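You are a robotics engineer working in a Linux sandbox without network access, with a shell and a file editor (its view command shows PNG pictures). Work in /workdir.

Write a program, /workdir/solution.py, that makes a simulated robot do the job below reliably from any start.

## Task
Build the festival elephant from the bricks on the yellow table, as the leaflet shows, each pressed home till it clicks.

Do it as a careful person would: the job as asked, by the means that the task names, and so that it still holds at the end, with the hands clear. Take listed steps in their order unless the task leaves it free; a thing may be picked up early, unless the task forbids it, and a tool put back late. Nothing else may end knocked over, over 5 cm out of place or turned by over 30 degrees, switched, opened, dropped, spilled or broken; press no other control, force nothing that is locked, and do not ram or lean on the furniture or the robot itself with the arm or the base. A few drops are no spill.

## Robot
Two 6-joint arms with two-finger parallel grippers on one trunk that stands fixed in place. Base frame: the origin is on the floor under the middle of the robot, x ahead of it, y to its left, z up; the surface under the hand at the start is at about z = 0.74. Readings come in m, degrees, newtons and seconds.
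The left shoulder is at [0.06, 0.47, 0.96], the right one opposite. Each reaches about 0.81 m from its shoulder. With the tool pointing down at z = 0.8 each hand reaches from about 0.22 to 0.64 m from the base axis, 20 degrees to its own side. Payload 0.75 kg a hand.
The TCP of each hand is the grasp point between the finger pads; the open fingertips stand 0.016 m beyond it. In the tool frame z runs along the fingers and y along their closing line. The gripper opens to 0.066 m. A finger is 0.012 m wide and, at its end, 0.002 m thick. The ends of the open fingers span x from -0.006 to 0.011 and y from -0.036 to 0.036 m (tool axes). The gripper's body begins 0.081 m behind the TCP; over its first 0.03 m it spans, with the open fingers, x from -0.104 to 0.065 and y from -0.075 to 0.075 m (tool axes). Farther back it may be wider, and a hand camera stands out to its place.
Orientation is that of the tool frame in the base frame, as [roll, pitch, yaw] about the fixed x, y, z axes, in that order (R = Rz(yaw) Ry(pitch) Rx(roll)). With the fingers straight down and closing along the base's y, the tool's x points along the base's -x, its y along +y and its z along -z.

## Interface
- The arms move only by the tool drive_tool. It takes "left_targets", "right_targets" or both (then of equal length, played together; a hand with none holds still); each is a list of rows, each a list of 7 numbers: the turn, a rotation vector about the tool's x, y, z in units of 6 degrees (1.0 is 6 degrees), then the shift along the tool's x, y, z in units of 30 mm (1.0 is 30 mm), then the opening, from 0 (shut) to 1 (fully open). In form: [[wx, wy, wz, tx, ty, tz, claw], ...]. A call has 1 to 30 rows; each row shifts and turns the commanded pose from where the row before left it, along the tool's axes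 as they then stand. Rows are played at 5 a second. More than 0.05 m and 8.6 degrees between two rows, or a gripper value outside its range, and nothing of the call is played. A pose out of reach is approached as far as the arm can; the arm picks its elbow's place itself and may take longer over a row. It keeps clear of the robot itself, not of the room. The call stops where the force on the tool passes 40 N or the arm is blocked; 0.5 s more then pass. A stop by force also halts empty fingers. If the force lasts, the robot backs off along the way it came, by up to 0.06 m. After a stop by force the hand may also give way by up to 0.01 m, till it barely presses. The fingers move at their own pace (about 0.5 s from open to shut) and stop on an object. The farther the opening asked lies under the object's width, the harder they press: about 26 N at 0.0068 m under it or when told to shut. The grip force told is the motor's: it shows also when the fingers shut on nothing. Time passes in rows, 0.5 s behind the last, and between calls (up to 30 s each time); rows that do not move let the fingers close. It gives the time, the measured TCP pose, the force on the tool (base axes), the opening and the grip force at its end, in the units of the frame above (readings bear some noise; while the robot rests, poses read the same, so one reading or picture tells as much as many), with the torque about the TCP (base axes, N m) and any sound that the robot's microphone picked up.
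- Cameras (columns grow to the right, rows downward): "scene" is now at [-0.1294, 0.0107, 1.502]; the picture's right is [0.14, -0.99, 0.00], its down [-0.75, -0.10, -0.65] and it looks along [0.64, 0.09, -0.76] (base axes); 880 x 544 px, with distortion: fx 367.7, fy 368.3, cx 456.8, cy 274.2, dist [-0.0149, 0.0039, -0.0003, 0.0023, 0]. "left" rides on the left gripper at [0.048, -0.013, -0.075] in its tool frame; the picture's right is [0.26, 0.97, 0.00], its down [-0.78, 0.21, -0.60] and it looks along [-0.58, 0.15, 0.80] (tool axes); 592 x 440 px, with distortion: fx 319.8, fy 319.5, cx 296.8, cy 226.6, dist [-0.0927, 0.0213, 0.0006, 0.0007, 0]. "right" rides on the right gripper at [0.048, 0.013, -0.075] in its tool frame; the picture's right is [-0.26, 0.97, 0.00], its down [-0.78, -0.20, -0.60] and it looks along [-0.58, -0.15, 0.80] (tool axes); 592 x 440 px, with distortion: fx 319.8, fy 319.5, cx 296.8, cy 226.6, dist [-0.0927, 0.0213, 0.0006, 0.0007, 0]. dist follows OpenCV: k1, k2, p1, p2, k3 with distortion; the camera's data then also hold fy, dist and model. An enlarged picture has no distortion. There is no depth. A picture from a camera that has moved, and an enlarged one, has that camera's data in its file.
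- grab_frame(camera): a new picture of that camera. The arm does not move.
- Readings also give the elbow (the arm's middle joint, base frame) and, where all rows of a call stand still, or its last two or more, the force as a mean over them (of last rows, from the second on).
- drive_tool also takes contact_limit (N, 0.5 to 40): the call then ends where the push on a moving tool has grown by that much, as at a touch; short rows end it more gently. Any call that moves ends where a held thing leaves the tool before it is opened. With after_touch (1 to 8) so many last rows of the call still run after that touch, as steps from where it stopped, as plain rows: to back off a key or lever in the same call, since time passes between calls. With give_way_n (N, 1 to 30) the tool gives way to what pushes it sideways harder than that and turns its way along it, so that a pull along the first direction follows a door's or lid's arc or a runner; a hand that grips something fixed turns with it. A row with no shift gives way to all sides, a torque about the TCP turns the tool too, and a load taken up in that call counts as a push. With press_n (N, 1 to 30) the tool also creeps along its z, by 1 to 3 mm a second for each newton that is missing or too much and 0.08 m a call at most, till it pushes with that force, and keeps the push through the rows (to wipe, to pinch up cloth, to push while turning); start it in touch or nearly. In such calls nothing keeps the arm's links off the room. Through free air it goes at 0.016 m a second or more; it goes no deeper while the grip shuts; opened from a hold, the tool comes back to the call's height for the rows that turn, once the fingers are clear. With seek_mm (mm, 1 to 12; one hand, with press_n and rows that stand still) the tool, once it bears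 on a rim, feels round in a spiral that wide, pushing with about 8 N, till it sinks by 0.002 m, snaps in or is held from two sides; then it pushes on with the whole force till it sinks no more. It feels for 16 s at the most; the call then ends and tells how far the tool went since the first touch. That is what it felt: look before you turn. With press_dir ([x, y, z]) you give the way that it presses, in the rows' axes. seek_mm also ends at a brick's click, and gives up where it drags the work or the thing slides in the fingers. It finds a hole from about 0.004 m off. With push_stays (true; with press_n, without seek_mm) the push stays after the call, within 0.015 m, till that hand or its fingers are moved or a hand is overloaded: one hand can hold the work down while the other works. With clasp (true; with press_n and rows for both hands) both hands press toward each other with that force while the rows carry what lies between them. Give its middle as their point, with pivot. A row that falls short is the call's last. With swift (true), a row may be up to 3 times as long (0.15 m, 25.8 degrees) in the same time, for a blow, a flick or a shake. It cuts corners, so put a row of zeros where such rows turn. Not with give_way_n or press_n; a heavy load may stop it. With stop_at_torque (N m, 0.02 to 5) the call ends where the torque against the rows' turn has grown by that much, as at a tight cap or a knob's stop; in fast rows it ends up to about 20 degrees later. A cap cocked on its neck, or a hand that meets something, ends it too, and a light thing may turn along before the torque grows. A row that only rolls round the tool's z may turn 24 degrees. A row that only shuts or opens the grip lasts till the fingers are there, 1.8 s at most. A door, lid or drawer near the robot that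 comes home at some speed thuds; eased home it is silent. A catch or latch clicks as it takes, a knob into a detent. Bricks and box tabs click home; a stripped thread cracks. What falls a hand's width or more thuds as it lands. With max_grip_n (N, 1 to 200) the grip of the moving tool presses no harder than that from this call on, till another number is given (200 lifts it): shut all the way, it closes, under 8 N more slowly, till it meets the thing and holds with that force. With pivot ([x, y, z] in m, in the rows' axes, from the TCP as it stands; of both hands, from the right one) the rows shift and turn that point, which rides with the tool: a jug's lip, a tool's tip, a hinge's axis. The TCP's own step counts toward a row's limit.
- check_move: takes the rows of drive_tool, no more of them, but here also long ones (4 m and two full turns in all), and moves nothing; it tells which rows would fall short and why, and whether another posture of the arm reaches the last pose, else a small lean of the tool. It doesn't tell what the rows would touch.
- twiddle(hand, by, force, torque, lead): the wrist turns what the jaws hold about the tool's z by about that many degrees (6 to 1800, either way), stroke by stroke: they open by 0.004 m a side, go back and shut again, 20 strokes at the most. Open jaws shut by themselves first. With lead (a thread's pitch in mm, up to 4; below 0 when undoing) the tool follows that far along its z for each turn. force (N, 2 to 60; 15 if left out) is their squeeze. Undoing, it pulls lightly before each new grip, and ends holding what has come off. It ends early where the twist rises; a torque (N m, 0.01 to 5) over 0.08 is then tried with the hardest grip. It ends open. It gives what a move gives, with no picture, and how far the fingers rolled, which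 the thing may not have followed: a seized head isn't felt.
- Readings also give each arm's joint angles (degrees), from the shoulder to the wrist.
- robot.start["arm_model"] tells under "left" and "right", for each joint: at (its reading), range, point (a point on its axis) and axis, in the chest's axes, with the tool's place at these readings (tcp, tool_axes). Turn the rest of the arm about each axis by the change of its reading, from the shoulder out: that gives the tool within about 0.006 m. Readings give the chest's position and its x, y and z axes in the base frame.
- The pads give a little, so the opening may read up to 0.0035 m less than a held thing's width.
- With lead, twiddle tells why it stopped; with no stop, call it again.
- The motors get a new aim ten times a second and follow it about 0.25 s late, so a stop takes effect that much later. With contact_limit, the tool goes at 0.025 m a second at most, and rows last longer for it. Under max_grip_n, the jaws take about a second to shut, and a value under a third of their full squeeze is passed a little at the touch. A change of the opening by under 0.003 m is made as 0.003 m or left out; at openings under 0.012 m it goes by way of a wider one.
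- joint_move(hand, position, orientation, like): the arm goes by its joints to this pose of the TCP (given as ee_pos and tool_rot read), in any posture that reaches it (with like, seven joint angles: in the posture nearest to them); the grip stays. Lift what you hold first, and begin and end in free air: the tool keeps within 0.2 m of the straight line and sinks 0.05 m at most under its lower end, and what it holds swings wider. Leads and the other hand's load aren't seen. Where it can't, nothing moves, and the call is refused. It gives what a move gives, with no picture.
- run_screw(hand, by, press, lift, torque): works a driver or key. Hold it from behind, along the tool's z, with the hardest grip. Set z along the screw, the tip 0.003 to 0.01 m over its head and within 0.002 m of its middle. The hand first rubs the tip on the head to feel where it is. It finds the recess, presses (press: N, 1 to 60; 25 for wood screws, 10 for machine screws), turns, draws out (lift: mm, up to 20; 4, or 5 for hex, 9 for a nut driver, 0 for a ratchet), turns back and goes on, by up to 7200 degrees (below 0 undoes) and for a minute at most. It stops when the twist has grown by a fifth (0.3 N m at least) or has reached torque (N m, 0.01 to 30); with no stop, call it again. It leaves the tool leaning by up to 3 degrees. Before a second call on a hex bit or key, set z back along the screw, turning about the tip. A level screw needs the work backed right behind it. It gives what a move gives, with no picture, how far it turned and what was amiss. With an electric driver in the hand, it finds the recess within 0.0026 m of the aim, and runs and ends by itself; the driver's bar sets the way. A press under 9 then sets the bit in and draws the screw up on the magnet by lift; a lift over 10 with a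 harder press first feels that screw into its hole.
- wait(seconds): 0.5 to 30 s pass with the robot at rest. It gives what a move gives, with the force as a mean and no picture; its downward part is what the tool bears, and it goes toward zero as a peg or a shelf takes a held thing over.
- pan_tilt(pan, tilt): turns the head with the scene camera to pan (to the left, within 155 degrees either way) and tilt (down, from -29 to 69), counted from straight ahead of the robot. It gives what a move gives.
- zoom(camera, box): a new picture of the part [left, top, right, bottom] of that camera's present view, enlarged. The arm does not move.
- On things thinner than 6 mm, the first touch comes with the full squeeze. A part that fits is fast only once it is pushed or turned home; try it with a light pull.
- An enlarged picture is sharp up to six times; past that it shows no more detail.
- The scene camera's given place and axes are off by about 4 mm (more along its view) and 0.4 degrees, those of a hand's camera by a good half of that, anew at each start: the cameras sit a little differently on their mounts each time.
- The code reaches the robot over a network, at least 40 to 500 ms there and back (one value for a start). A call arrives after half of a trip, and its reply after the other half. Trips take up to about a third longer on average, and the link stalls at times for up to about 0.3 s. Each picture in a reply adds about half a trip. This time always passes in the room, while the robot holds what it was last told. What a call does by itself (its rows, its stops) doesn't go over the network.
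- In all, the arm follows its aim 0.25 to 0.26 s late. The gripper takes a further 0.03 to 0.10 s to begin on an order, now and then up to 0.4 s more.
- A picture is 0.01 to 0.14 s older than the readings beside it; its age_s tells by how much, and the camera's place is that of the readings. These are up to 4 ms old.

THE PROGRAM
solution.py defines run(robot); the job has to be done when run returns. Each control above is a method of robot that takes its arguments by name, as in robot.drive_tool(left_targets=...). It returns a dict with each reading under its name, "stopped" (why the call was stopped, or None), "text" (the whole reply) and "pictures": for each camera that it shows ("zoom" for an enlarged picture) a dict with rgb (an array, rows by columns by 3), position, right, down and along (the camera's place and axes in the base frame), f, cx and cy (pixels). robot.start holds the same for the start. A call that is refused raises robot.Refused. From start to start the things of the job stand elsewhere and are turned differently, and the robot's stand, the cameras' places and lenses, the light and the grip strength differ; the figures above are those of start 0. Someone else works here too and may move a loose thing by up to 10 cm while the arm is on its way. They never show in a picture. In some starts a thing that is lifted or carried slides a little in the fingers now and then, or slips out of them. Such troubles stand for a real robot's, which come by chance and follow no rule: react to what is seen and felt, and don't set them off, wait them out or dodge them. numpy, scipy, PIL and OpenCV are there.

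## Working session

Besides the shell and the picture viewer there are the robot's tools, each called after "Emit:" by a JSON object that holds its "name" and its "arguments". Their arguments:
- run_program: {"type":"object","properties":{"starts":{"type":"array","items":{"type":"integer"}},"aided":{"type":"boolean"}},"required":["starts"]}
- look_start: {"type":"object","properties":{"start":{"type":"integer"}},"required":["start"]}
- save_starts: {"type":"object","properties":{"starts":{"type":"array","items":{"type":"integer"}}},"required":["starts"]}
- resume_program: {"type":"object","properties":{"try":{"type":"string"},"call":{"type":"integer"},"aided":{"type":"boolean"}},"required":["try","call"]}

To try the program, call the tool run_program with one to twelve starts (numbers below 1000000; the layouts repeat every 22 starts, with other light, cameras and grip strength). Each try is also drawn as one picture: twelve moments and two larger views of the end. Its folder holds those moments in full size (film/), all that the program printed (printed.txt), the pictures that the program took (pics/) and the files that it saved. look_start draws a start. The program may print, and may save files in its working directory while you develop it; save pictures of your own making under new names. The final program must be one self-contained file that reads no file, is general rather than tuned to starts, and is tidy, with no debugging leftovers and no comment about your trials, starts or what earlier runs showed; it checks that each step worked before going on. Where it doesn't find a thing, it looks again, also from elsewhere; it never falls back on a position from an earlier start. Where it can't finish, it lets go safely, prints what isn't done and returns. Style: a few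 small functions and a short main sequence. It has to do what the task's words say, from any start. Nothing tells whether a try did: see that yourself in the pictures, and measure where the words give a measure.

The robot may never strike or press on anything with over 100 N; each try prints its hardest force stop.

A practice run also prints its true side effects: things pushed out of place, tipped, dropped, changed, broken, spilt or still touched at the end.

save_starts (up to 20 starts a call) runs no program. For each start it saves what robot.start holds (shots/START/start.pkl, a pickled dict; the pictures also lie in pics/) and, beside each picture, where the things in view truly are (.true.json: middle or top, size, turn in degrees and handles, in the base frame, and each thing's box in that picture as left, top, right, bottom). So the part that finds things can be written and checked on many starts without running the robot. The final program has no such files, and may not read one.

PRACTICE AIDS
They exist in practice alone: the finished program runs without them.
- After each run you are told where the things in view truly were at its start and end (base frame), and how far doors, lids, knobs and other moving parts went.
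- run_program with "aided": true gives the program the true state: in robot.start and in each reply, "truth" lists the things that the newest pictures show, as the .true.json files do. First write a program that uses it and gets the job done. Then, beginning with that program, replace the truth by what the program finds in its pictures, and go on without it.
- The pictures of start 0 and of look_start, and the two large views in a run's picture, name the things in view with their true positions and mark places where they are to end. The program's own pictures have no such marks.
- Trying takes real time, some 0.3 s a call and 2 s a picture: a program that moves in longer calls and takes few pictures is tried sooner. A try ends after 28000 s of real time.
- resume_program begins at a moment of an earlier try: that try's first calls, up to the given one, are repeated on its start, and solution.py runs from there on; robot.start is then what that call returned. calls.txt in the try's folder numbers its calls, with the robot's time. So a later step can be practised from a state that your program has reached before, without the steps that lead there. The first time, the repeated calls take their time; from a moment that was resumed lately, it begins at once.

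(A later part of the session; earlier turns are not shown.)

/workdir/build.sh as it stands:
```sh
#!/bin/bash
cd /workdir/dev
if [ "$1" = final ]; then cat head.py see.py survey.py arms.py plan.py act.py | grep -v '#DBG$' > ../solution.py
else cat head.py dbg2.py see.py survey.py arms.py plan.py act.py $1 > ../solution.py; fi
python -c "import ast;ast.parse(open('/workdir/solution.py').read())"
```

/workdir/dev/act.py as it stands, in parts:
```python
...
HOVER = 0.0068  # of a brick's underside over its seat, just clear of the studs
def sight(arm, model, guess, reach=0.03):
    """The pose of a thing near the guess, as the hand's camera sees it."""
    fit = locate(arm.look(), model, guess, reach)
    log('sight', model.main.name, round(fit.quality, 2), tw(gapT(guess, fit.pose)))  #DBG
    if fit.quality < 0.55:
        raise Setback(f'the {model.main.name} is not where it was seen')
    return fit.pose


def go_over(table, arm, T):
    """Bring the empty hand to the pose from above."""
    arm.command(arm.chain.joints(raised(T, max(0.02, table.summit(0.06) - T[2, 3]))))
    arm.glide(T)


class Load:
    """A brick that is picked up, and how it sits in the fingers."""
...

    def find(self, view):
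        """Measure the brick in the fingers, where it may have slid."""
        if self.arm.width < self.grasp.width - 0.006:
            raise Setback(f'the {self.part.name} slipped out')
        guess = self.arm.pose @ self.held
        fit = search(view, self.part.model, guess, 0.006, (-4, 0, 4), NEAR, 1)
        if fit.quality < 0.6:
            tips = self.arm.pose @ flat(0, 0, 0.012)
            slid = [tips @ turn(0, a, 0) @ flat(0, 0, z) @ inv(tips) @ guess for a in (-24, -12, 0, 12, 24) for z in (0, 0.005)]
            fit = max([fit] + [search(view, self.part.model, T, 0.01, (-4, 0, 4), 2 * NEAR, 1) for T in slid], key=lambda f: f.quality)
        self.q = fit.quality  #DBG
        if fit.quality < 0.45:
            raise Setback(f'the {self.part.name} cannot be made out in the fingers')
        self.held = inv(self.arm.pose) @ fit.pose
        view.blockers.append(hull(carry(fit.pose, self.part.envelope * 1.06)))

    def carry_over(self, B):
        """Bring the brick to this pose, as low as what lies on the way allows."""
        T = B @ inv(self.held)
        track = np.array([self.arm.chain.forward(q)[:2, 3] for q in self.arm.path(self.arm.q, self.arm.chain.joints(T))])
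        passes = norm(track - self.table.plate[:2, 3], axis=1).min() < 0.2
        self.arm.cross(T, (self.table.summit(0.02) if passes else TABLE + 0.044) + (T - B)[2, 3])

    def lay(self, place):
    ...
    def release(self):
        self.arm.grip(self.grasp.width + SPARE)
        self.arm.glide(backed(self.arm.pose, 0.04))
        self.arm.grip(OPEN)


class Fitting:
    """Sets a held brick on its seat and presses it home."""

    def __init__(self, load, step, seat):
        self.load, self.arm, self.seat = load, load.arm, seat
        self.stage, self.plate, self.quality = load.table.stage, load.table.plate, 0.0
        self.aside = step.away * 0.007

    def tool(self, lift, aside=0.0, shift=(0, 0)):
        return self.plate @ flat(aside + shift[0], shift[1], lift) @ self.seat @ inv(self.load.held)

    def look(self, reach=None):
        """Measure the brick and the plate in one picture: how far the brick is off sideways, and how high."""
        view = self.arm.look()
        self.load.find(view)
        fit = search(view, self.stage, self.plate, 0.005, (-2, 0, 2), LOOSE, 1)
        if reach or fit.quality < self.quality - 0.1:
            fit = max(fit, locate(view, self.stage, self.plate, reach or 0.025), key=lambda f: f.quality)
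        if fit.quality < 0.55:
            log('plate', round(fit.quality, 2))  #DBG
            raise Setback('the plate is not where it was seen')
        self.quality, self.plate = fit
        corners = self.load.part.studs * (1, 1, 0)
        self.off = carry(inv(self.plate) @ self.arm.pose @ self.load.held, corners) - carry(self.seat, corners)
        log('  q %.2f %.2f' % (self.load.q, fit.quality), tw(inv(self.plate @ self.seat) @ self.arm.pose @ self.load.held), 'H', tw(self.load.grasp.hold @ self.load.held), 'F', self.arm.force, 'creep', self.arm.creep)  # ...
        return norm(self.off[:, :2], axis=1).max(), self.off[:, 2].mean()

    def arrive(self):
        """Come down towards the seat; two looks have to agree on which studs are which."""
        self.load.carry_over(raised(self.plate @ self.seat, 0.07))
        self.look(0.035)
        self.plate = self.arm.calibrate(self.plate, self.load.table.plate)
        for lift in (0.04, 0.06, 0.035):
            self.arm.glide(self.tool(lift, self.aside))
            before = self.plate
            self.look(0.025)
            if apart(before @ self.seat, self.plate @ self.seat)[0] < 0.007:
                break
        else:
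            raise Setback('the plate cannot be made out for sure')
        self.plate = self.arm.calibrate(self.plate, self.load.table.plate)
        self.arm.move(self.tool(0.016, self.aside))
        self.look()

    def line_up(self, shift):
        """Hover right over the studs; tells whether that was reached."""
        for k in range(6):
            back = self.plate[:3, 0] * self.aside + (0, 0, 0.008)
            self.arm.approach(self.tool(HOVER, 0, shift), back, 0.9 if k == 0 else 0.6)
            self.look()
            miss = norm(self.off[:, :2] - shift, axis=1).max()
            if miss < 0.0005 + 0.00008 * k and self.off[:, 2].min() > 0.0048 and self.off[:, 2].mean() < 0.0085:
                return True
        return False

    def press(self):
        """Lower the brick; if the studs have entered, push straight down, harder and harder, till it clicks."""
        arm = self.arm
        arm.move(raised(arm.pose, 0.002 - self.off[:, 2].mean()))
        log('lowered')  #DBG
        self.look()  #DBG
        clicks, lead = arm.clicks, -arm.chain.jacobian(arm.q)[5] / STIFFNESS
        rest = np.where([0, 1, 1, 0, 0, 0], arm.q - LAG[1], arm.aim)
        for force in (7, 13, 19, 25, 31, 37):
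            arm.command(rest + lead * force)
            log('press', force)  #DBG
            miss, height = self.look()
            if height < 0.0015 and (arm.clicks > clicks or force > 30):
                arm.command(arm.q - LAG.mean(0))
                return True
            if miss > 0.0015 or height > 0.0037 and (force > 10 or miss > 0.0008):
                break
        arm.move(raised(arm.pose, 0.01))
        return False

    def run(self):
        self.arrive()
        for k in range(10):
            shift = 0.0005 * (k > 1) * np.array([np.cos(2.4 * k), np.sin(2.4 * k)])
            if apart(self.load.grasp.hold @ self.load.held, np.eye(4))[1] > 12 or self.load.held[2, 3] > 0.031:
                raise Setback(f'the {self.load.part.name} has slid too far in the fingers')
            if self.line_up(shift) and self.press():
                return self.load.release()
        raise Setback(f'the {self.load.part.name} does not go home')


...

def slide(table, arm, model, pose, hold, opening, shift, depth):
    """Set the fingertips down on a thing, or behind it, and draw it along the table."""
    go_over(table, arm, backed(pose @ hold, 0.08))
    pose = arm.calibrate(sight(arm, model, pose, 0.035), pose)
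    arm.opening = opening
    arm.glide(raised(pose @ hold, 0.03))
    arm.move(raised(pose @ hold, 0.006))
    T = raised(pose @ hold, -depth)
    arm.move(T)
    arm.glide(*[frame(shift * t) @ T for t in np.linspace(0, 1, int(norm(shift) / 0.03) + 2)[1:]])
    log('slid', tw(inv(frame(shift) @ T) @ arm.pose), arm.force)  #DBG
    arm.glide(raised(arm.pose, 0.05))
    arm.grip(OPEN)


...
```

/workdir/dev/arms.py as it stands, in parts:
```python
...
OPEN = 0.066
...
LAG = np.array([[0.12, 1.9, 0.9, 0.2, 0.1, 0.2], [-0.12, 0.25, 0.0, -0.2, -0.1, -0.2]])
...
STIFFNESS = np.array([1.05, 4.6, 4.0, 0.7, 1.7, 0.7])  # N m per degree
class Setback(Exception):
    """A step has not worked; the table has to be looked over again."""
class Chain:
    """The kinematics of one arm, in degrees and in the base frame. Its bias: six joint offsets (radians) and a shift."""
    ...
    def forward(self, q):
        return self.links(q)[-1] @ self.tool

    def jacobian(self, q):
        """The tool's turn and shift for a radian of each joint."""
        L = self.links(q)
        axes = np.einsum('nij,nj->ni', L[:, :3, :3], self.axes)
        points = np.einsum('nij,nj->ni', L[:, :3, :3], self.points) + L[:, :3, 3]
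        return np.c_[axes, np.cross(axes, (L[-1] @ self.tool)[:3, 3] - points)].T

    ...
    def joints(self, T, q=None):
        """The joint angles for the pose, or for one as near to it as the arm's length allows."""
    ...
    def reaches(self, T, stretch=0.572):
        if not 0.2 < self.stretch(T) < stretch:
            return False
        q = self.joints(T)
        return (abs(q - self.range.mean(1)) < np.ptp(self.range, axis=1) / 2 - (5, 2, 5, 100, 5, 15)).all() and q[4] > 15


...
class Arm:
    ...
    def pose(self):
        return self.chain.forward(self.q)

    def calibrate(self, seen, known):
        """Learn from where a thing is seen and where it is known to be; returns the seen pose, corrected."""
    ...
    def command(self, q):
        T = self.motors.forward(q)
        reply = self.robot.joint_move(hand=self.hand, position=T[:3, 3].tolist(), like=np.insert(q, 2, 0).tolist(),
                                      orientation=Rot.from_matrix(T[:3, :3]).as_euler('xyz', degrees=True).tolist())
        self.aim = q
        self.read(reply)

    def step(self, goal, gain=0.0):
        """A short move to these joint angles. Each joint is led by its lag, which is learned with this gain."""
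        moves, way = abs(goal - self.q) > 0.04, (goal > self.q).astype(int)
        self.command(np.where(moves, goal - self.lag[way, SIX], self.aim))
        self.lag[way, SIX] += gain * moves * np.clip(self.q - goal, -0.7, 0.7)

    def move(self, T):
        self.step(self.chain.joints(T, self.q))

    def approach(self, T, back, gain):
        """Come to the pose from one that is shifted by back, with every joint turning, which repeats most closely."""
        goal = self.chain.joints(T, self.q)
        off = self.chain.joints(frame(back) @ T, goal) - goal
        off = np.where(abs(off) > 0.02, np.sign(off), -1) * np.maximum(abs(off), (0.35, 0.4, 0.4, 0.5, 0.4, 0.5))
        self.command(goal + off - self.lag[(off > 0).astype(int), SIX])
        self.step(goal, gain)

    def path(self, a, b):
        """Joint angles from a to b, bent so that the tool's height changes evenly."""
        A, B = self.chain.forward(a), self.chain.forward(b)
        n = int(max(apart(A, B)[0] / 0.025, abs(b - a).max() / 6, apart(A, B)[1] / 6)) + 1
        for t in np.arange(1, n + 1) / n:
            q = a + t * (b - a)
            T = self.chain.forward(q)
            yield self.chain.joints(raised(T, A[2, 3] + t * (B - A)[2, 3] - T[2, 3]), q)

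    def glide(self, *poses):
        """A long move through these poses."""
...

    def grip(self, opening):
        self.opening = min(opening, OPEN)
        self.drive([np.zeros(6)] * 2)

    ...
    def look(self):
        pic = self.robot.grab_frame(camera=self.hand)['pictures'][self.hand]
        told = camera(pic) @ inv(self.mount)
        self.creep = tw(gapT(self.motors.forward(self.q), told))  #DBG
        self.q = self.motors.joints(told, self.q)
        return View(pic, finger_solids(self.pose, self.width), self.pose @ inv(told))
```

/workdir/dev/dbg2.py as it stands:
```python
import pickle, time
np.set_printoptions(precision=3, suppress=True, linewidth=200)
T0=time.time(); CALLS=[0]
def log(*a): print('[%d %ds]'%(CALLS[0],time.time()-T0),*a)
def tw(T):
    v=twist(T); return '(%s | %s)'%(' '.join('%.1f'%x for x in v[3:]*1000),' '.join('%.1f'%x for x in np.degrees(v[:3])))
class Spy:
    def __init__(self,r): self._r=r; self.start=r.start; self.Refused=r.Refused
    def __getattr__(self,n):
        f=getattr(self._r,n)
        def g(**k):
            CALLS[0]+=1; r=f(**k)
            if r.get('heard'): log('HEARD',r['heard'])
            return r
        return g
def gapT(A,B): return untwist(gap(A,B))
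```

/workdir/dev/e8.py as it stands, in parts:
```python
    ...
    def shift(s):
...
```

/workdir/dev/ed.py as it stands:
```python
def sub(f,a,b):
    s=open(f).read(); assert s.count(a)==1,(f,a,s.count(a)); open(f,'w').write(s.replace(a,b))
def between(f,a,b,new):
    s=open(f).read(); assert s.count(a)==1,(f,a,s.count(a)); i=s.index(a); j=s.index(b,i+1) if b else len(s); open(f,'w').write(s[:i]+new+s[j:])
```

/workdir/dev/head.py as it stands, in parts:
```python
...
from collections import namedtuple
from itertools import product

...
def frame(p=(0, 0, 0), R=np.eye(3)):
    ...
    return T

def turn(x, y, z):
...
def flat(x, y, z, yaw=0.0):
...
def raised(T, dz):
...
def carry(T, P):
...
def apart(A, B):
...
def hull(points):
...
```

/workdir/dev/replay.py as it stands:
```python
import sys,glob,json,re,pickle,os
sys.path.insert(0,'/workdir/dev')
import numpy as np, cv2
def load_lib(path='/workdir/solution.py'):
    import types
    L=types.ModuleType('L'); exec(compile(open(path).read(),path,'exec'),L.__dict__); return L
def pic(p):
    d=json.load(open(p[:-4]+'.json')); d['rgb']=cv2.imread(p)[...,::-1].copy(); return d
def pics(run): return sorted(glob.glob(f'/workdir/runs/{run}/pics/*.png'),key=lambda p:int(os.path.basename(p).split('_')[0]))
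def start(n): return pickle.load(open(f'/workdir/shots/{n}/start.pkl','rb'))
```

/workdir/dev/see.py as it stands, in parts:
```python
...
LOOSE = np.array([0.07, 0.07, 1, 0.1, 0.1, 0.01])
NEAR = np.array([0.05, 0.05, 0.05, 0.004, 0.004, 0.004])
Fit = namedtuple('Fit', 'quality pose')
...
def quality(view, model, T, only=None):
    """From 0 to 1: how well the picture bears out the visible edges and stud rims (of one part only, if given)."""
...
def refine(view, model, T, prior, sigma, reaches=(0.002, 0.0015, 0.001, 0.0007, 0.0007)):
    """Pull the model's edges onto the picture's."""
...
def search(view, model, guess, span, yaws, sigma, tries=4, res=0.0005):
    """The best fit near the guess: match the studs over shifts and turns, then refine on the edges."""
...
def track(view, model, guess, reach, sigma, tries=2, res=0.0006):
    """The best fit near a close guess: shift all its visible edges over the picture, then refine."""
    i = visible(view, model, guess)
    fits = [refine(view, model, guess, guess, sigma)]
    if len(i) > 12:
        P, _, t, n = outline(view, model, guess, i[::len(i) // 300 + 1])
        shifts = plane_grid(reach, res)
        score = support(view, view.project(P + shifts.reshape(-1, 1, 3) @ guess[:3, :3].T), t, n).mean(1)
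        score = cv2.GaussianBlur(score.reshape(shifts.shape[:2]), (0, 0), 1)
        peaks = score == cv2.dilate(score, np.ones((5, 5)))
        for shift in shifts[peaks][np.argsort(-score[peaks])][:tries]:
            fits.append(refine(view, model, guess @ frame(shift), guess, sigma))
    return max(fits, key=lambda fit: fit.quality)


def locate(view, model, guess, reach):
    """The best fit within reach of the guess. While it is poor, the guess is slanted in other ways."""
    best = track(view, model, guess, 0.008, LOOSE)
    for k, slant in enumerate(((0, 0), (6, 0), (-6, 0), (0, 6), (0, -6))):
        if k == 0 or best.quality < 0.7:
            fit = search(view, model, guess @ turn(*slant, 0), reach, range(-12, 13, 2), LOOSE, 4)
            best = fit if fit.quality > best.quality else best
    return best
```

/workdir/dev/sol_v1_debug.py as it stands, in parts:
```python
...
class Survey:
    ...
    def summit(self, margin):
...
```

View /workdir/pics/m1.png

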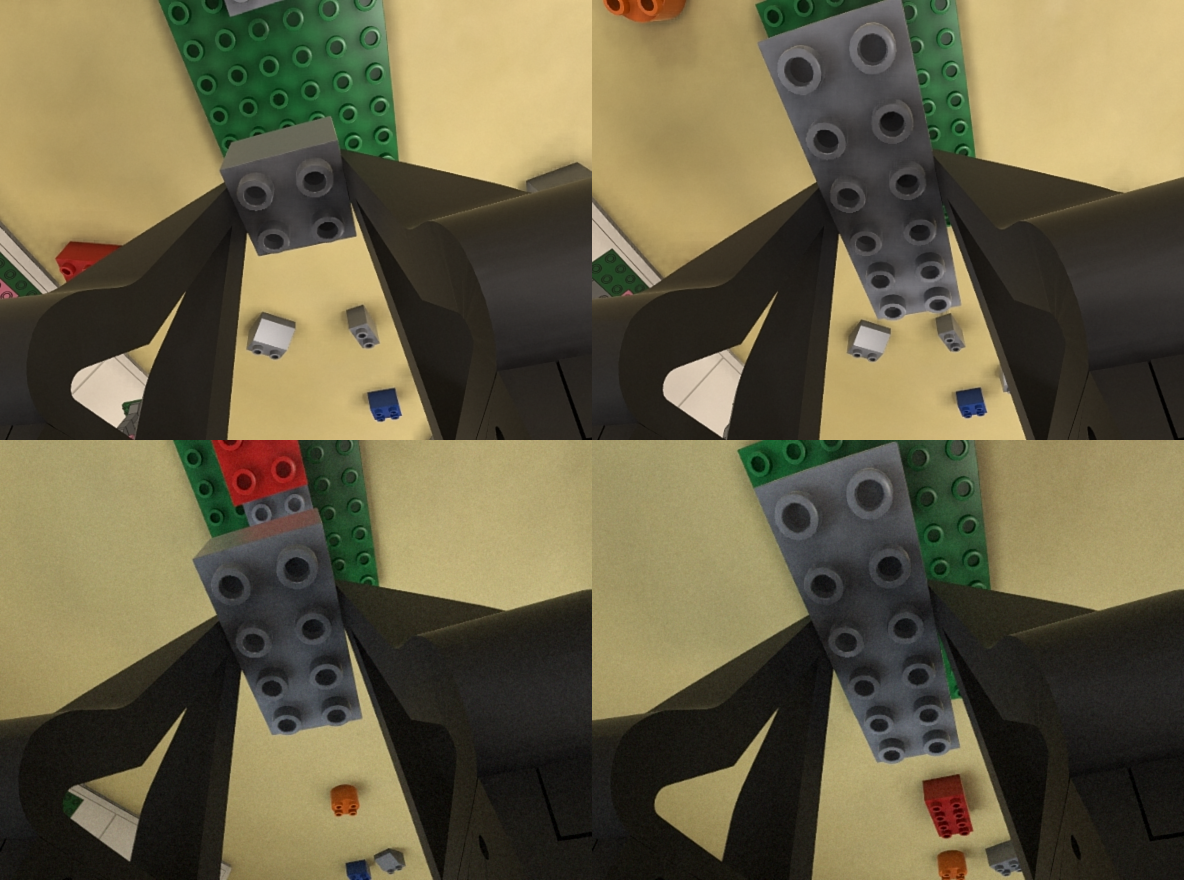

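```bash
cd /workdir/dev; python - <<'EOF'
from ed import *
between('see.py','def locate(',None,'''def locate(view, model, guess, reach):
    """The best fit within reach of the guess, where a near one counts for more. While it is poor, slants are tried."""
    fits = []
    for slant in ((0, 0), (1.5, 0), (-1.5, 0), (0, 1.5), (0, -1.5), (6, 0), (-6, 0), (0, 6), (0, -6)):
        fits.append(track(view, model, guess @ turn(*slant, 0), 0.008, LOOSE))
        if norm(slant) != 1.5:
            fits.append(search(view, model, guess @ turn(*slant, 0), reach, range(-12, 13, 2), LOOSE, 4))
        best = max(fits, key=lambda fit: fit.quality - 0.06 * (norm((fit.pose - guess)[:2, 3]) > 0.009))
        if best.quality > 0.74:
            break
    return track(view, model, best.pose, 0.003, LOOSE)
''')
sub('see.py','''    fits = [refine(view, model, guess, guess, sigma)]
''','''    fits = [Fit(quality(view, model, guess), guess), refine(view, model, guess, guess, sigma)]
''')
sub('arms.py','''apart(A, B)[1] / 6)) + 1''','''apart(A, B)[1] / 6, (A - B)[2, 3] / 0.013)) + 1''')
sub('arms.py','''    def grip(self, opening):''','''    def push(self):
        """Press straight down, harder and harder, till a click is heard or the force is high. Yields after each rise."""
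        clicks, lead = self.clicks, -self.chain.jacobian(self.q)[5] / STIFFNESS
        rest = np.where([0, 1, 1, 0, 0, 0], self.q - LAG[1], self.aim)
        for force in range(7, 56, 6):
            self.command(rest + lead * force)
            log('press', force, self.force)  #DBG
            if self.clicks > clicks or self.force[2] > 33:
                break
            yield force
        self.command(self.q - LAG.mean(0))

    def grip(self, opening):''')
between('act.py','    def find(self, view):','    def carry_over','''    def find(self, view):
        """Measure the brick in the fingers, where it may have slid."""
        if not self.holds():
            raise Setback(f'the {self.part.name} slipped out')
        guess, model = self.arm.pose @ self.held, self.part.model
        fit = track(view, model, guess, 0.004, NEAR)
        if fit.quality < 0.66:
            tips = self.arm.pose @ flat(0, 0, 0.012)
            slid = [tips @ turn(0, a, 0) @ flat(0, 0, z) @ inv(tips) @ guess for a in range(-24, 25, 8) for z in (0, 0.004)]
            fit = max([fit] + [track(view, model, T, 0.01, 2 * NEAR, 1, 0.001) for T in slid], key=lambda f: f.quality)
        self.q = fit.quality  #DBG
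        if fit.quality < 0.5:
            dump('held', view, guess, self.part.name)  #DBG
            raise Setback(f'the {self.part.name} cannot be made out in the fingers')
        self.held = inv(self.arm.pose) @ fit.pose
        view.blockers.append(hull(carry(fit.pose, self.part.envelope * 1.06)))

    def holds(self):
        return self.arm.opening == 0 and self.arm.width > self.grasp.width - 0.006

''')
between('act.py','class Fitting:','def slide(','''class Fitting:
    """Sets a held brick on its seat and presses it in."""

    def __init__(self, load, step, seat):
        self.load, self.arm, self.seat, self.aside = load, load.arm, seat, step.away * 0.007
        self.stage, self.plate, self.quality = load.table.stage, load.table.plate, 1.0

    def tool(self, lift, aside=0.0, shift=(0, 0)):
        return self.plate @ flat(aside + shift[0], shift[1], lift) @ self.seat @ inv(self.load.held)

    def look(self):
        """Measure the brick and the plate in one picture: how far the brick is off sideways, and how high."""
        view = self.arm.look()
        self.load.find(view)
        fit = track(view, self.stage, self.plate, 0.005, LOOSE)
        if fit.quality < self.quality - 0.04:
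            fit = max(fit, locate(view, self.stage, self.plate, 0.025), key=lambda f: f.quality)
        if fit.quality < 0.58 or apart(fit.pose @ self.seat, self.plate @ self.seat)[0] > 0.009:
            log('plate', round(fit.quality, 2), tw(gapT(self.plate, fit.pose)))  #DBG
            dump('plate', view, self.plate, self.load.table.built)  #DBG
            raise Setback('the plate is not where it was seen')
        self.quality, self.plate = fit
        studs = self.load.part.studs * (1, 1, 0)
        self.off = carry(inv(self.plate) @ self.arm.pose @ self.load.held, studs) - carry(self.seat, studs)
        log('  q %.2f %.2f' % (self.load.q, fit.quality), tw(inv(self.plate @ self.seat) @ self.arm.pose @ self.load.held), 'H', tw(self.load.grasp.hold @ self.load.held), 'F', self.arm.force)  #DBG
        return norm(self.off[:, :2], axis=1).max(), self.off[:, 2].mean()

    def line_up(self, shift):
        """Hover right over the studs; tells whether that was reached."""
        for k in range(6):
            back = self.plate[:3, 0] * self.aside + (0, 0, 0.008)
            self.arm.approach(self.tool(HOVER, 0, shift), back, 0.9 if k == 0 else 0.6)
            self.look()
            miss = norm(self.off[:, :2] - shift, axis=1).max()
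            if miss < 0.0005 + 0.00008 * k and self.off[:, 2].min() > 0.0048 and self.off[:, 2].mean() < 0.0085:
                return True
        return False

    def press(self):
        """Lower the brick and push. If it is seen to stand on the studs, lift it off again and tell so."""
        self.arm.move(raised(self.arm.pose, 0.002 - self.off[:, 2].mean()))
        log('lowered')  #DBG
        with suppress(Setback):
            for force in self.arm.push():
                miss, height = self.look()
                if height > 0.0037 and (force > 10 or miss > 0.0008):
                    self.arm.move(raised(self.arm.pose, 0.01))
                    return False
        return True

    def run(self):
        self.load.carry_over(raised(self.plate @ self.seat, 0.05))
        self.look()
        self.arm.move(self.tool(0.017, self.aside))
        self.look()
        for k in range(10):
            if apart(self.load.grasp.hold @ self.load.held, np.eye(4))[1] > 12 or self.load.held[2, 3] > 0.031:
                raise Setback(f'the {self.load.part.name} has slid too far in the fingers')
            if self.line_up(0.0005 * (k > 1) * np.array([np.cos(2.4 * k), np.sin(2.4 * k)])) and self.press():
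                return
        raise Setback(f'the {self.load.part.name} does not go on its studs')


def inspect(table, arm, tool):
    """Look at the whole plate with the empty hand, which is turned like this pose of the tool."""
    T = frame((*table.plate[:2, 3], max(table.summit(0.04), 0.84)), tool[:3, :3]) @ flat(0.05, 0, 0)
    go_over(table, arm, T)
    seen = arm.calibrate(sight(arm, table.stage, table.plate), table.plate)
    if apart(seen, table.plate)[0] > 0.008:
        raise Setback('the plate has moved')


def thumb(arm, part, B):
    """Press on the studs of a brick that sits on its seat, with the fingertips; tells whether it clicked."""
    clicks, (x, _, z) = arm.clicks, part.studs.mean(0)
    arm.grip(0.014)
    for dx in (0, 0.016, -0.016)[:3 if part.half[0] > 0.02 else 1] * 2:
        if arm.clicks == clicks:
            T = frame(carry(B, np.array([x + dx, 0, z + 0.018])), arm.pose[:3, :3])
            arm.move(raised(T, 0.015))
            arm.move(T)
            list(arm.push())
            arm.move(raised(T, 0.02))
    arm.grip(OPEN)
    return arm.clicks > clicks


def put_on(table, step, brick, grasp, seat):
    arm = grasp.arm
    inspect(table, arm, table.plate @ seat @ grasp.hold)
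    load, clicks = Load(table, brick, grasp), arm.clicks
    fitting = Fitting(load, step, seat)
    try:
        fitting.run()
    except Setback:
        if arm.clicks == clicks:
            if load.holds():
                load.lay(load.origin)
            raise
    load.release()
    if arm.clicks == clicks and not thumb(arm, step.part, fitting.plate @ seat):
        raise Setback(f'the {step.part.name} does not click')


''')
sub('act.py','''    fit = locate(arm.look(), model, guess, reach)
''','''    view = arm.look()
    fit = locate(view, model, guess, reach)
    if fit.quality < 0.62: dump('sight', view, guess, model.main.name)  #DBG
''')
sub('act.py','''    arm.command(arm.chain.joints(raised(T, max(0.02, table.summit(0.06) - T[2, 3]))))
    arm.glide(T)''','''    safe = table.summit(0.06)
    if arm.pose[2, 3] < safe - 0.015:
        arm.move(raised(arm.pose, safe - arm.pose[2, 3]))
    arm.command(arm.chain.joints(raised(T, max(0.02, safe - T[2, 3]))))
    arm.glide(T)''')
sub('head.py','from itertools','from contextlib import suppress\nfrom itertools')
sub('arms.py','''        self.creep = tw(gapT(self.motors.forward(self.q), told))  #DBG
''','')
open('dbg2.py','a').write('''DUMPS=[0]
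def dump(kind,view,guess,what):
    DUMPS[0]+=1
    if DUMPS[0]<12: pickle.dump((dict(view.__dict__),guess,what),open('dump_%d_%s.pkl'%(CALLS[0],kind),'wb'))
''')
EOF
grep -n "def go_over" -A8 act.py; cd ..; ./build.sh
```

```text
19:def go_over(table, arm, T):
20-    """Bring the empty hand to the pose from above."""
21-    safe = table.summit(0.06)
22-    if arm.pose[2, 3] < safe - 0.015:
23-        arm.move(raised(arm.pose, safe - arm.pose[2, 3]))
24-    arm.command(arm.chain.joints(raised(T, max(0.02, safe - T[2, 3]))))
25-    arm.glide(T)
26-
27-
```

```bash
cd /workdir/dev; python - <<'EOF'
from ed import *
sub('act.py','''    if arm.pose[2, 3] < safe - 0.015:
        arm.move(raised(arm.pose, safe - arm.pose[2, 3]))
    arm.command(arm.chain.joints(raised(T, max(0.02, safe - T[2, 3]))))
    arm.glide(T)''','''    arm.command(arm.chain.joints(raised(T, max(0.0, safe - T[2, 3]))))
    if T[2, 3] < safe - 0.003:
        arm.glide(T)''')
sub('act.py','max(table.summit(0.04), 0.84)','max(table.summit(0.06), 0.84)')
EOF
cd ..; ./build.sh; cd dev; python - <<'EOF'
from replay import *
L=load_lib(); ch=L.Chain(start(1),'right'); rng=np.random.default_rng(0); out=[]
def rp():
    while 1:
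        T=L.flat(rng.uniform(.22,.65),rng.uniform(-.7,.1),0.88,rng.uniform(0,360))@L.DOWN
        if ch.reaches(T): return T
for _ in range(300):
    A,B=rp(),rp(); a,b=ch.joints(A),ch.joints(B)
    z=[ch.forward(a+t*(b-a))[2,3]-0.88 for t in np.linspace(0,1,11)]; out.append((min(z),max(z)))
out=np.array(out); print(out[:,0].min(),out[:,1].max())
EOF
```

```text
-2.916600294611271e-11 0.04331517622819303
```

Emit:
{"name": "run_program", "arguments": {"starts": [2,4]}}

```text
start 2: the program ran to its end; ended at 661 s after 786 calls; force stops 0; side effects: none; picture: runs/021_start2/film.png
truly, at the start (base frame, m): green base plate middle [0.439, -0.247, 0.745], turned -105.0 degrees; grey two-by-two brick middle [0.599, 0.141, 0.752], turned 63.0 degrees; grey two-by-two brick middle [0.577, -0.164, 0.752], turned -54.0 degrees; grey two-by-six brick middle [0.474, 0.311, 0.752], turned 111.0 degrees; grey two-by-two sloped brick middle [0.569, 0.246, 0.752], turned -70.0 degrees; grey one-by-two brick middle [0.359, 0.421, 0.752], turned -140.0 degrees; red two-by-four brick middle [0.497, -0.056, 0.752], turned -106.0 degrees; grey two-by-four brick middle [0.474, 0.073, 0.752], turned -173.0 degrees; pink two-by-four brick middle [0.347, 0.184, 0.752], turned -22.0 degrees; grey two-by-two sloped brick middle [0.389, 0.022, 0.752], turned -11.0 degrees; blue two-by-two brick middle [0.624, 0.255, 0.752], turned 79.0 degrees; orange round brick middle [0.548, 0.055, 0.752], turned -28.0 degrees
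truly, at the end (base frame, m): green base plate middle [0.426, -0.253, 0.745], turned -107.0 degrees; grey two-by-two brick middle [0.431, -0.237, 0.758], turned 73.0 degrees; grey two-by-two brick middle [0.412, -0.299, 0.758], turned -17.0 degrees; grey two-by-six brick middle [0.421, -0.268, 0.777], turned 73.0 degrees; grey two-by-two sloped brick middle [0.44, -0.207, 0.816], turned 73.0 degrees; grey one-by-two brick middle [0.442, -0.199, 0.777], turned 163.0 degrees; red two-by-four brick middle [0.417, -0.283, 0.797], turned -107.0 degrees; grey two-by-four brick middle [0.435, -0.222, 0.797], turned 73.0 degrees; pink two-by-four brick middle [0.431, -0.237, 0.816], turned 163.0 degrees; grey two-by-two sloped brick middle [0.444, -0.191, 0.758], turned 73.0 degrees; blue two-by-two brick middle [0.417, -0.283, 0.816], turned 73.0 degrees; orange round brick middle [0.417, -0.284, 0.835], turned -17.0 degrees
]
[696 778s] lowered
[697 780s] press 7 [ 2.6  0.2 10.9]
[698 781s]   q 0.79 0.84 (-0.0 0.1 2.4 | 0.4 -0.3 -0.1) H (-0.5 -1.4 0.6 | 0.1 0.3 -0.1) F [ 2.6  0.2 10.9]
[699 783s] HEARD click
[699 783s] press 13 [ 3.1  1.1 12.3]
[714 797s] SURVEY 10 plate q 0.81 [ 0.431 -0.253] 1 unknown []
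[714 797s] RELAY orange round [0.561 0.056] left (-6.0 0.0 23.9 | 0.0 -30.0 0.0) [ 0.442 -0.076]
[717 801s] sight orange round 0.74 (-2.1 -0.4 -1.1 | -0.7 -0.6 -0.1)
[719 803s] sight orange round 0.76 (-0.2 0.2 0.2 | 0.3 0.5 -0.3)
[719 803s] off (0.7 0.3 -31.3 | -0.1 -0.2 -0.2)
[721 804s] sight orange round 0.75 (-0.3 0.3 0.5 | 0.0 0.2 0.2)
[721 804s] off (2.1 0.0 1.6 | -0.1 0.1 0.3)
[722 805s] gripped 0.0301 (-1.9 0.4 -0.4 | -0.2 0.1 -0.0)
[726 812s] laid (-1.0 -0.8 0.3 | -0.1 -0.4 -0.2) [-4.1  4.5  4.7]
[740 826s] SURVEY 10 plate q 0.81 [ 0.431 -0.253] 1 unknown []
[740 826s] PUT 10 orange round right [ 0.442 -0.078] cost 0.04
[742 829s] sight green plate 0.81 (1.9 -1.6 -0.2 | -0.1 0.0 0.1)
[745 832s] sight orange round 0.83 (-3.0 0.3 -0.8 | 0.2 0.2 0.2)
[747 833s] sight orange round 0.81 (-0.5 -0.8 0.2 | -0.4 -0.2 -0.1)
[747 833s]   bias [-1.6 -0.8  2.1  4.6  0.4 -3. ] [18.1  1.2  5.2]
[747 833s] off (0.6 -0.5 -31.4 | -0.6 0.4 -0.0)
[749 835s] sight orange round 0.78 (-0.1 0.5 0.8 | 0.4 -0.0 0.1)
[749 835s] off (0.8 -2.3 2.1 | 0.1 0.3 0.4)
[751 836s] sight orange round 0.78 (0.3 -0.0 0.2 | -0.0 -0.1 -0.1)
[751 836s] off (-0.5 0.7 1.9 | -0.4 -0.1 0.0)
[752 837s] gripped 0.0306 (-3.0 -0.0 0.4 | 0.2 -0.2 0.1)
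[754 843s]   q 0.74 0.78 (-0.4 -0.6 53.1 | 0.0 0.4 -0.2) H (-1.1 -1.6 1.5 | -0.3 0.7 -0.1) F [ 3.2  1.2 -0.6]
[756 847s]   q 0.76 0.82 (-0.3 0.1 17.4 | -0.1 -0.2 0.2) H (-1.1 -1.6 1.5 | -0.3 0.7 -0.1) F [-0.3  0.5 -0.1]
[759 850s]   q 0.74 0.83 (-0.6 -0.2 7.0 | -0.6 0.3 -0.1) H (-1.2 -1.9 1.5 | -0.8 0.8 -0.1) F [ 0.2 -0.3  1.5]
[762 853s]   q 0.76 0.83 (0.5 0.7 6.2 | 0.4 -0.2 -0.2) H (-1.1 -1.7 1.6 | -0.4 0.6 -0.2) F [0.  0.8 0.1]
[765 856s]   q 0.76 0.82 (0.3 -0.1 6.3 | 0.3 -0.2 -0.5) H (-1.1 -1.7 1.6 | -0.4 0.6 -0.2) F [0.  0.4 1.4]
[766 858s] lowered
[767 860s] press 7 [ 0.6  0.  12.4]
[768 861s]   q 0.75 0.80 (0.2 -0.2 2.2 | -0.2 -0.2 -0.3) H (-1.1 -1.8 1.5 | -0.8 0.7 -0.2) F [ 0.6  0.  12.4]
[769 863s] press 13 [ 2.8  1.3 11.7]
[770 864s]   q 0.73 0.81 (0.1 0.0 0.0 | 0.1 -0.5 -0.1) H (-1.1 -1.6 1.8 | -0.4 0.5 -0.1) F [ 2.8  1.3 11.7]
[771 867s] HEARD click
[771 867s] press 19 [ 5.4  1.7 16.6]
[786 882s] SURVEY 11 plate q 0.82 [ 0.432 -0.252] 0 unknown []
built 11

start 4: the program ran to its end; ended at 482 s after 755 calls; force stops 0; side effects: elephant is still touched; picture: runs/021_start4/film.png
truly, at the start (base frame, m): green base plate middle [0.39, 0.274, 0.745], turned -79.0 degrees; grey two-by-two brick middle [0.592, 0.406, 0.752], turned -24.0 degrees; grey two-by-two brick middle [0.643, -0.058, 0.752], turned -68.0 degrees; grey two-by-six brick middle [0.609, 0.106, 0.752], turned 8.0 degrees; grey two-by-two sloped brick middle [0.513, 0.185, 0.752], turned 12.0 degrees; grey one-by-two brick middle [0.319, 0.417, 0.752], turned 169.0 degrees; red two-by-four brick middle [0.513, -0.08, 0.752], turned -154.0 degrees; grey two-by-four brick middle [0.427, 0.012, 0.752], turned -82.0 degrees; pink two-by-four brick middle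 [0.487, 0.125, 0.752], turned 9.0 degrees; grey two-by-two sloped brick middle [0.553, 0.326, 0.752], turned 110.0 degrees; blue two-by-two brick middle [0.542, 0.254, 0.752], turned -47.0 degrees; orange round brick middle [0.212, -0.001, 0.752], turned -170.0 degrees
truly, at the end (base frame, m): green base plate middle [0.253, 0.467, 1.013], turned 0.0 degrees; grey two-by-two brick middle [0.295, 0.466, 1.038], turned 0.0 degrees; grey two-by-two brick middle [0.643, -0.058, 0.752], turned -68.0 degrees; grey two-by-six brick middle [0.609, 0.106, 0.752], turned 8.0 degrees; grey two-by-two sloped brick middle [0.513, 0.185, 0.752], turned 12.0 degrees; grey one-by-two brick middle [0.319, 0.417, 0.752], turned 169.0 degrees; red two-by-four brick middle [0.513, -0.08, 0.752], turned -154.0 degrees; grey two-by-four brick middle [0.427, 0.012, 0.752], turned -82.0 degrees; pink two-by-four brick middle [0.487, 0.125, 0.752], turned 9.0 degrees; grey two-by-two sloped brick middle [0.553, 0.326, 0.752], turned 110.0 degrees; blue two-by-two brick middle [0.542, 0.254, 0.752], turned -47.0 degrees; orange round brick middle [0.212, -0.001, 0.752], turned -170.0 degrees
he plate is not to be seen
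[485 785s] SURVEY 1 plate q 0.45 None 9 unknown []
the plate is not to be seen
[494 800s] SURVEY 1 plate q 0.45 None 9 unknown []
the plate is not to be seen
[503 815s] SURVEY 1 plate q 0.45 None 9 unknown []
the plate is not to be seen
[512 830s] SURVEY 1 plate q 0.45 None 9 unknown []
the plate is not to be seen
[521 845s] SURVEY 1 plate q 0.45 None 9 unknown []
the plate is not to be seen
[530 860s] SURVEY 1 plate q 0.45 None 9 unknown []
the plate is not to be seen
[539 875s] SURVEY 1 plate q 0.45 None 9 unknown []
the plate is not to be seen
[548 890s] SURVEY 1 plate q 0.45 None 9 unknown []
the plate is not to be seen
[557 905s] SURVEY 1 plate q 0.45 None 9 unknown []
the plate is not to be seen
[566 920s] SURVEY 1 plate q 0.45 None 9 unknown []
the plate is not to be seen
[575 934s] SURVEY 1 plate q 0.45 None 9 unknown []
the plate is not to be seen
[584 950s] SURVEY 1 plate q 0.45 None 9 unknown []
the plate is not to be seen
[593 966s] SURVEY 1 plate q 0.45 None 9 unknown []
the plate is not to be seen
[602 982s] SURVEY 1 plate q 0.45 None 9 unknown []
the plate is not to be seen
[611 999s] SURVEY 1 plate q 0.45 None 9 unknown []
the plate is not to be seen
[620 1014s] SURVEY 1 plate q 0.45 None 9 unknown []
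the plate is not to be seen
[629 1030s] SURVEY 1 plate q 0.45 None 9 unknown []
the plate is not to be seen
[638 1046s] SURVEY 1 plate q 0.45 None 9 unknown []
the plate is not to be seen
[647 1061s] SURVEY 1 plate q 0.45 None 9 unknown []
the plate is not to be seen
[656 1075s] SURVEY 1 plate q 0.45 None 9 unknown []
the plate is not to be seen
[665 1090s] SURVEY 1 plate q 0.45 None 9 unknown []
the plate is not to be seen
[674 1105s] SURVEY 1 plate q 0.45 None 9 unknown []
the plate is not to be seen
[683 1120s] SURVEY 1 plate q 0.45 None 9 unknown []
the plate is not to be seen
[692 1134s] SURVEY 1 plate q 0.45 None 9 unknown []
the plate is not to be seen
[701 1149s] SURVEY 1 plate q 0.45 None 9 unknown []
the plate is not to be seen
[710 1163s] SURVEY 1 plate q 0.45 None 9 unknown []
the plate is not to be seen
[719 1178s] SURVEY 1 plate q 0.45 None 9 unknown []
the plate is not to be seen
[728 1192s] SURVEY 1 plate q 0.45 None 9 unknown []
the plate is not to be seen
[737 1206s] SURVEY 1 plate q 0.45 None 9 unknown []
the plate is not to be seen
[746 1220s] SURVEY 1 plate q 0.45 None 9 unknown []
the plate is not to be seen
[755 1235s] SURVEY 1 plate q 0.45 None 9 unknown []
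the plate is not to be seen
built 1
```

```bash
cd /workdir; python summ.py 021_start2; head -45 runs/021_start4/printed.txt | cut -c1-150
```

```text
== 021_start2

12 RELAY grey 2x2 [ 0.59 -0.165] right t-20.0 [ 0.57 -0.284] : s85 s83 s79 G
37 PUT 0 grey 2x2 right [ 0.573 -0.284] cost 0.01 : s89 s82 s82 s79 G....L7.*13
75 RELAY grey 2x2 [0.612 0.143] left t-20.0 [ 0.41 -0.06] : s83 s81 s79 s79 s8 s79 G
106 PUT 1 grey 2x2 right [ 0.403 -0.058] cost 0.05 : s87 s84 s82 s8 G....L7.*13
144 RELAY grey 2x6 [0.484 0.313] left t0.0 [ 0.314 -0.044] : s85 s86 s87 G
169 PUT 2 grey 2x6 right [ 0.306 -0.041] cost 0.13 : s86 s87 s87 s86 G...L7.13.19.25.31.*37
212 RELAY grey slope [0.399 0.023] left t0.0 [ 0.362 -0.012] : s8 s8 s78 G
238 PUT 3 grey slope right [ 0.36 -0.012] cost 0.30 : s83 s76 s74 s74 G....L7.*13
277 RELAY grey 1x2 [0.369 0.426] left t0.0 [0.314 0.02 ] : s8 s8 s73 G
303 PUT 4 grey 1x2 right [0.314 0.02 ] cost 0.13 : s83 s8 s77 s77 G...L7.*13
339 RELAY red 2x4 [ 0.508 -0.056] right t-10.0 [ 0.458 -0.092] : s88 s86 s84 s84 s84 s83 G
371 PUT 5 red 2x4 right [ 0.461 -0.09 ] cost 0.01 : s83 s86 s84 s83 G.....L7.13.19.25.*31
419 RELAY grey 2x4 [0.484 0.074] left t-10.0 [ 0.394 -0.028] : s84 s83 s79 G
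445 PUT 6 grey 2x4 right [ 0.393 -0.029] cost 0.16 : s83 s85 s8 s79 s81 s8 G....L7.13.19.*25
492 RELAY pink 2x4 [0.356 0.186] left t0.0 [0.314 0.02 ] : s83 s83 s82 G
518 PUT 7 pink 2x4 right [0.311 0.02 ] cost 0.13 : s79 s87 s83 s84 G...L7...L7.*13
564 RELAY grey slope [0.581 0.249] left t0.0 [ 0.362 -0.012] : s72 s73 s73 G
590 PUT 8 grey slope right [ 0.36 -0.013] cost 0.30 : s82 s76 s76 s74 s73 s74 G.....L7.*13
637 RELAY blue 2x2 [0.638 0.258] left t-10.0 [ 0.394 -0.028] : s88 s85 s83 G
663 PUT 9 blue 2x2 right [ 0.392 -0.031] cost 0.06 : s82 s87 s84 s83 s84 s83 s83 G......L7.*13
714 RELAY orange round [0.561 0.056] left t-30.0 [ 0.442 -0.076] : s74 s76 s75 G
740 PUT 10 orange round right [ 0.442 -0.078] cost 0.04 : s81 s83 s81 s78 s78 G.....L7.13.*19
   !! built 11
[12 14s] SURVEY 0 plate q 0.93 [0.393 0.274] 10 unknown []
[12 14s] PUT 0 grey 2x2 left [0.596 0.407] cost 0.04
[14 18s] sight green plate 0.88 (-2.3 -3.8 -1.7 | -1.9 -0.1 2.2)
[14 18s]   bias [ 0.8  0.5  0.  -2.2  0.3  0.1] [ 5.7 -1.   6.3]
[16 20s] sight grey 2x2 0.82 (-0.9 -1.3 -1.8 | -0.1 -0.0 0.1)
[18 22s] sight grey 2x2 0.82 (-0.1 -0.3 0.3 | 0.2 -0.1 0.0)
[18 22s] off (1.5 0.2 -30.2 | 0.4 0.6 -0.2)
[20 23s] sight grey 2x2 0.79 (0.1 -0.2 -0.1 | -0.2 -0.2 0.0)
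[20 23s] off (1.5 0.3 0.9 | -0.2 0.7 0.1)
[21 25s] gripped 0.0307 (-0.4 -0.6 -0.0 | -0.1 -0.3 0.0)
[23 30s]   q 0.82 0.88 (-1.1 -3.4 51.1 | -0.3 0.2 0.4) H (-0.1 -2.0 2.2 | -0.5 0.2 0.2) F [ 1.8 -1.3 -1.5]
[25 32s]   q 0.81 0.88 (-0.1 0.9 16.0 | 0.4 0.3 -0.3) H (-0.1 -2.0 2.2 | -0.5 0.2 0.2) F [ 0.6 -0.5  0.8]
[28 35s]   q 0.79 0.86 (-0.6 0.3 6.9 | -0.1 0.1 0.0) H (-0.1 -2.0 2.2 | -0.5 0.2 0.2) F [-0.1 -0.1  1.2]
[31 38s]   q 0.80 0.87 (-0.2 -0.5 6.9 | 0.3 -0.1 0.2) H (-0.1 -2.0 2.2 | -0.5 0.2 0.2) F [ 0.1 -0.9  0.7]
[34 41s]   q 0.79 0.87 (0.1 -0.1 6.3 | -0.0 -0.0 0.1) H (-0.1 -2.0 2.2 | -0.5 0.2 0.2) F [-0.8 -0.1  0.4]
[35 42s] lowered
[36 43s] press 7 [1.8 0.1 9.4]
[37 44s]   q 0.79 0.87 (-0.1 -0.2 2.9 | -0.4 0.1 0.1) H (-0.1 -2.1 2.3 | -0.8 0.3 0.2) F [1.8 0.1 9.4]
[38 46s] HEARD click
[38 46s] press 13 [ 3.7 -0.9 10.9]
[53 76s] SURVEY 1 plate q 0.45 None 9 unknown []
the plate is not to be seen
[62 90s] SURVEY 1 plate q 0.45 None 9 unknown []
the plate is not to be seen
[71 106s] SURVEY 1 plate q 0.45 None 9 unknown []
the plate is not to be seen
[80 120s] SURVEY 1 plate q 0.45 None 9 unknown []
the plate is not to be seen
[89 134s] SURVEY 1 plate q 0.45 None 9 unknown []
the plate is not to be seen
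[98 149s] SURVEY 1 plate q 0.45 None 9 unknown []
the plate is not to be seen
[107 163s] SURVEY 1 plate q 0.45 None 9 unknown []
the plate is not to be seen
[116 177s] SURVEY 1 plate q 0.45 None 9 unknown []
the plate is not to be seen
[125 190s] SURVEY 1 plate q 0.45 None 9 unknown []
the plate is not to be seen
[134 204s] SURVEY 1 plate q 0.45 None 9 unknown []
the plate is not to be seen
[143 218s] SURVEY 1 plate q 0.45 None 9 unknown []
the plate is not to be seen
[152 232s] SURVEY 1 plate q 0.45 None 9 unknown []
the plate is not to be seen
[161 246s] SURVEY 1 plate q 0.45 None 9 unknown []
```

View /workdir/runs/021_start4/film.png

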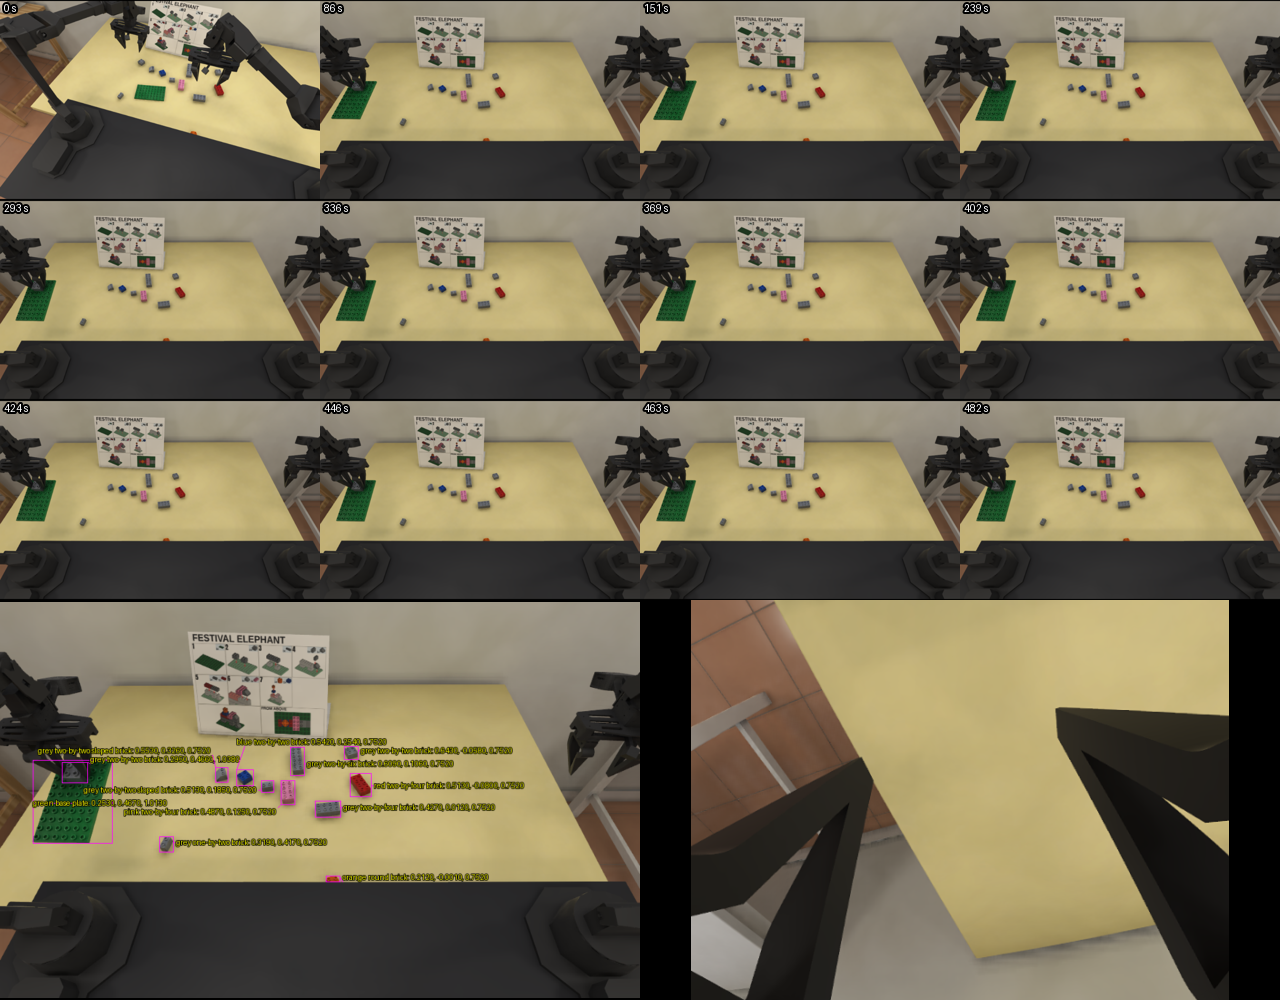

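```bash
cd /workdir; sed -n 36,46p runs/021_start4/calls.txt; cat > dev/r2.py <<'EOF'
def go(robot,arms):
    a=arms[0]; r=robot.wait(seconds=0.5); print(r['left_width'],r['left_finger_force'])
    robot.grab_frame(camera='left')
EOF
python res.py 4 dev/r2.py
```

```text
36 34.6 s joint_move
37 34.8 s grab_frame
38 35.8 s joint_move
39 36.7 s joint_move
40 42.6 s drive_tool
41 43.7 s drive_tool
42 49.6 s drive_tool
43 51.5 s drive_tool
44 53.0 s joint_move
45 53.2 s grab_frame
46 53.4 s zoom
```

Emit:
{"name": "resume_program", "arguments": {"try": "021_start4", "call": 42}}

```text
start 4: the program ran to its end; ended at 52 s after 3 calls; force stops 0; side effects: elephant is still touched; picture: runs/022_start4/film.png
truly, at the start (base frame, m): green base plate middle [0.39, 0.274, 0.745], turned -79.0 degrees; grey two-by-two brick middle [0.592, 0.406, 0.752], turned -24.0 degrees; grey two-by-two brick middle [0.643, -0.058, 0.752], turned -68.0 degrees; grey two-by-six brick middle [0.609, 0.106, 0.752], turned 8.0 degrees; grey two-by-two sloped brick middle [0.513, 0.185, 0.752], turned 12.0 degrees; grey one-by-two brick middle [0.319, 0.417, 0.752], turned 169.0 degrees; red two-by-four brick middle [0.513, -0.08, 0.752], turned -154.0 degrees; grey two-by-four brick middle [0.427, 0.012, 0.752], turned -82.0 degrees; pink two-by-four brick middle [0.487, 0.125, 0.752], turned 9.0 degrees; grey two-by-two sloped brick middle [0.553, 0.326, 0.752], turned 110.0 degrees; blue two-by-two brick middle [0.542, 0.254, 0.752], turned -47.0 degrees; orange round brick middle [0.212, -0.001, 0.752], turned -170.0 degrees
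truly, at the end (base frame, m): green base plate middle [0.393, 0.272, 0.787], turned -79.0 degrees; grey two-by-two brick middle [0.402, 0.226, 0.801], turned -78.0 degrees; grey two-by-two brick middle [0.643, -0.058, 0.752], turned -68.0 degrees; grey two-by-six brick middle [0.609, 0.106, 0.752], turned 8.0 degrees; grey two-by-two sloped brick middle [0.513, 0.185, 0.752], turned 12.0 degrees; grey one-by-two brick middle [0.319, 0.417, 0.752], turned 169.0 degrees; red two-by-four brick middle [0.513, -0.08, 0.752], turned -154.0 degrees; grey two-by-four brick middle [0.427, 0.012, 0.752], turned -82.0 degrees; pink two-by-four brick middle [0.487, 0.125, 0.752], turned 9.0 degrees; grey two-by-two sloped brick middle [0.553, 0.326, 0.752], turned 110.0 degrees; blue two-by-two brick middle [0.542, 0.254, 0.752], turned -47.0 degrees; orange round brick middle [0.212, -0.001, 0.752], turned -170.0 degrees; elephant leaflet middle [0.82, 0.221, 0.873], turned -94.0 degrees
0.0347 0.1
```

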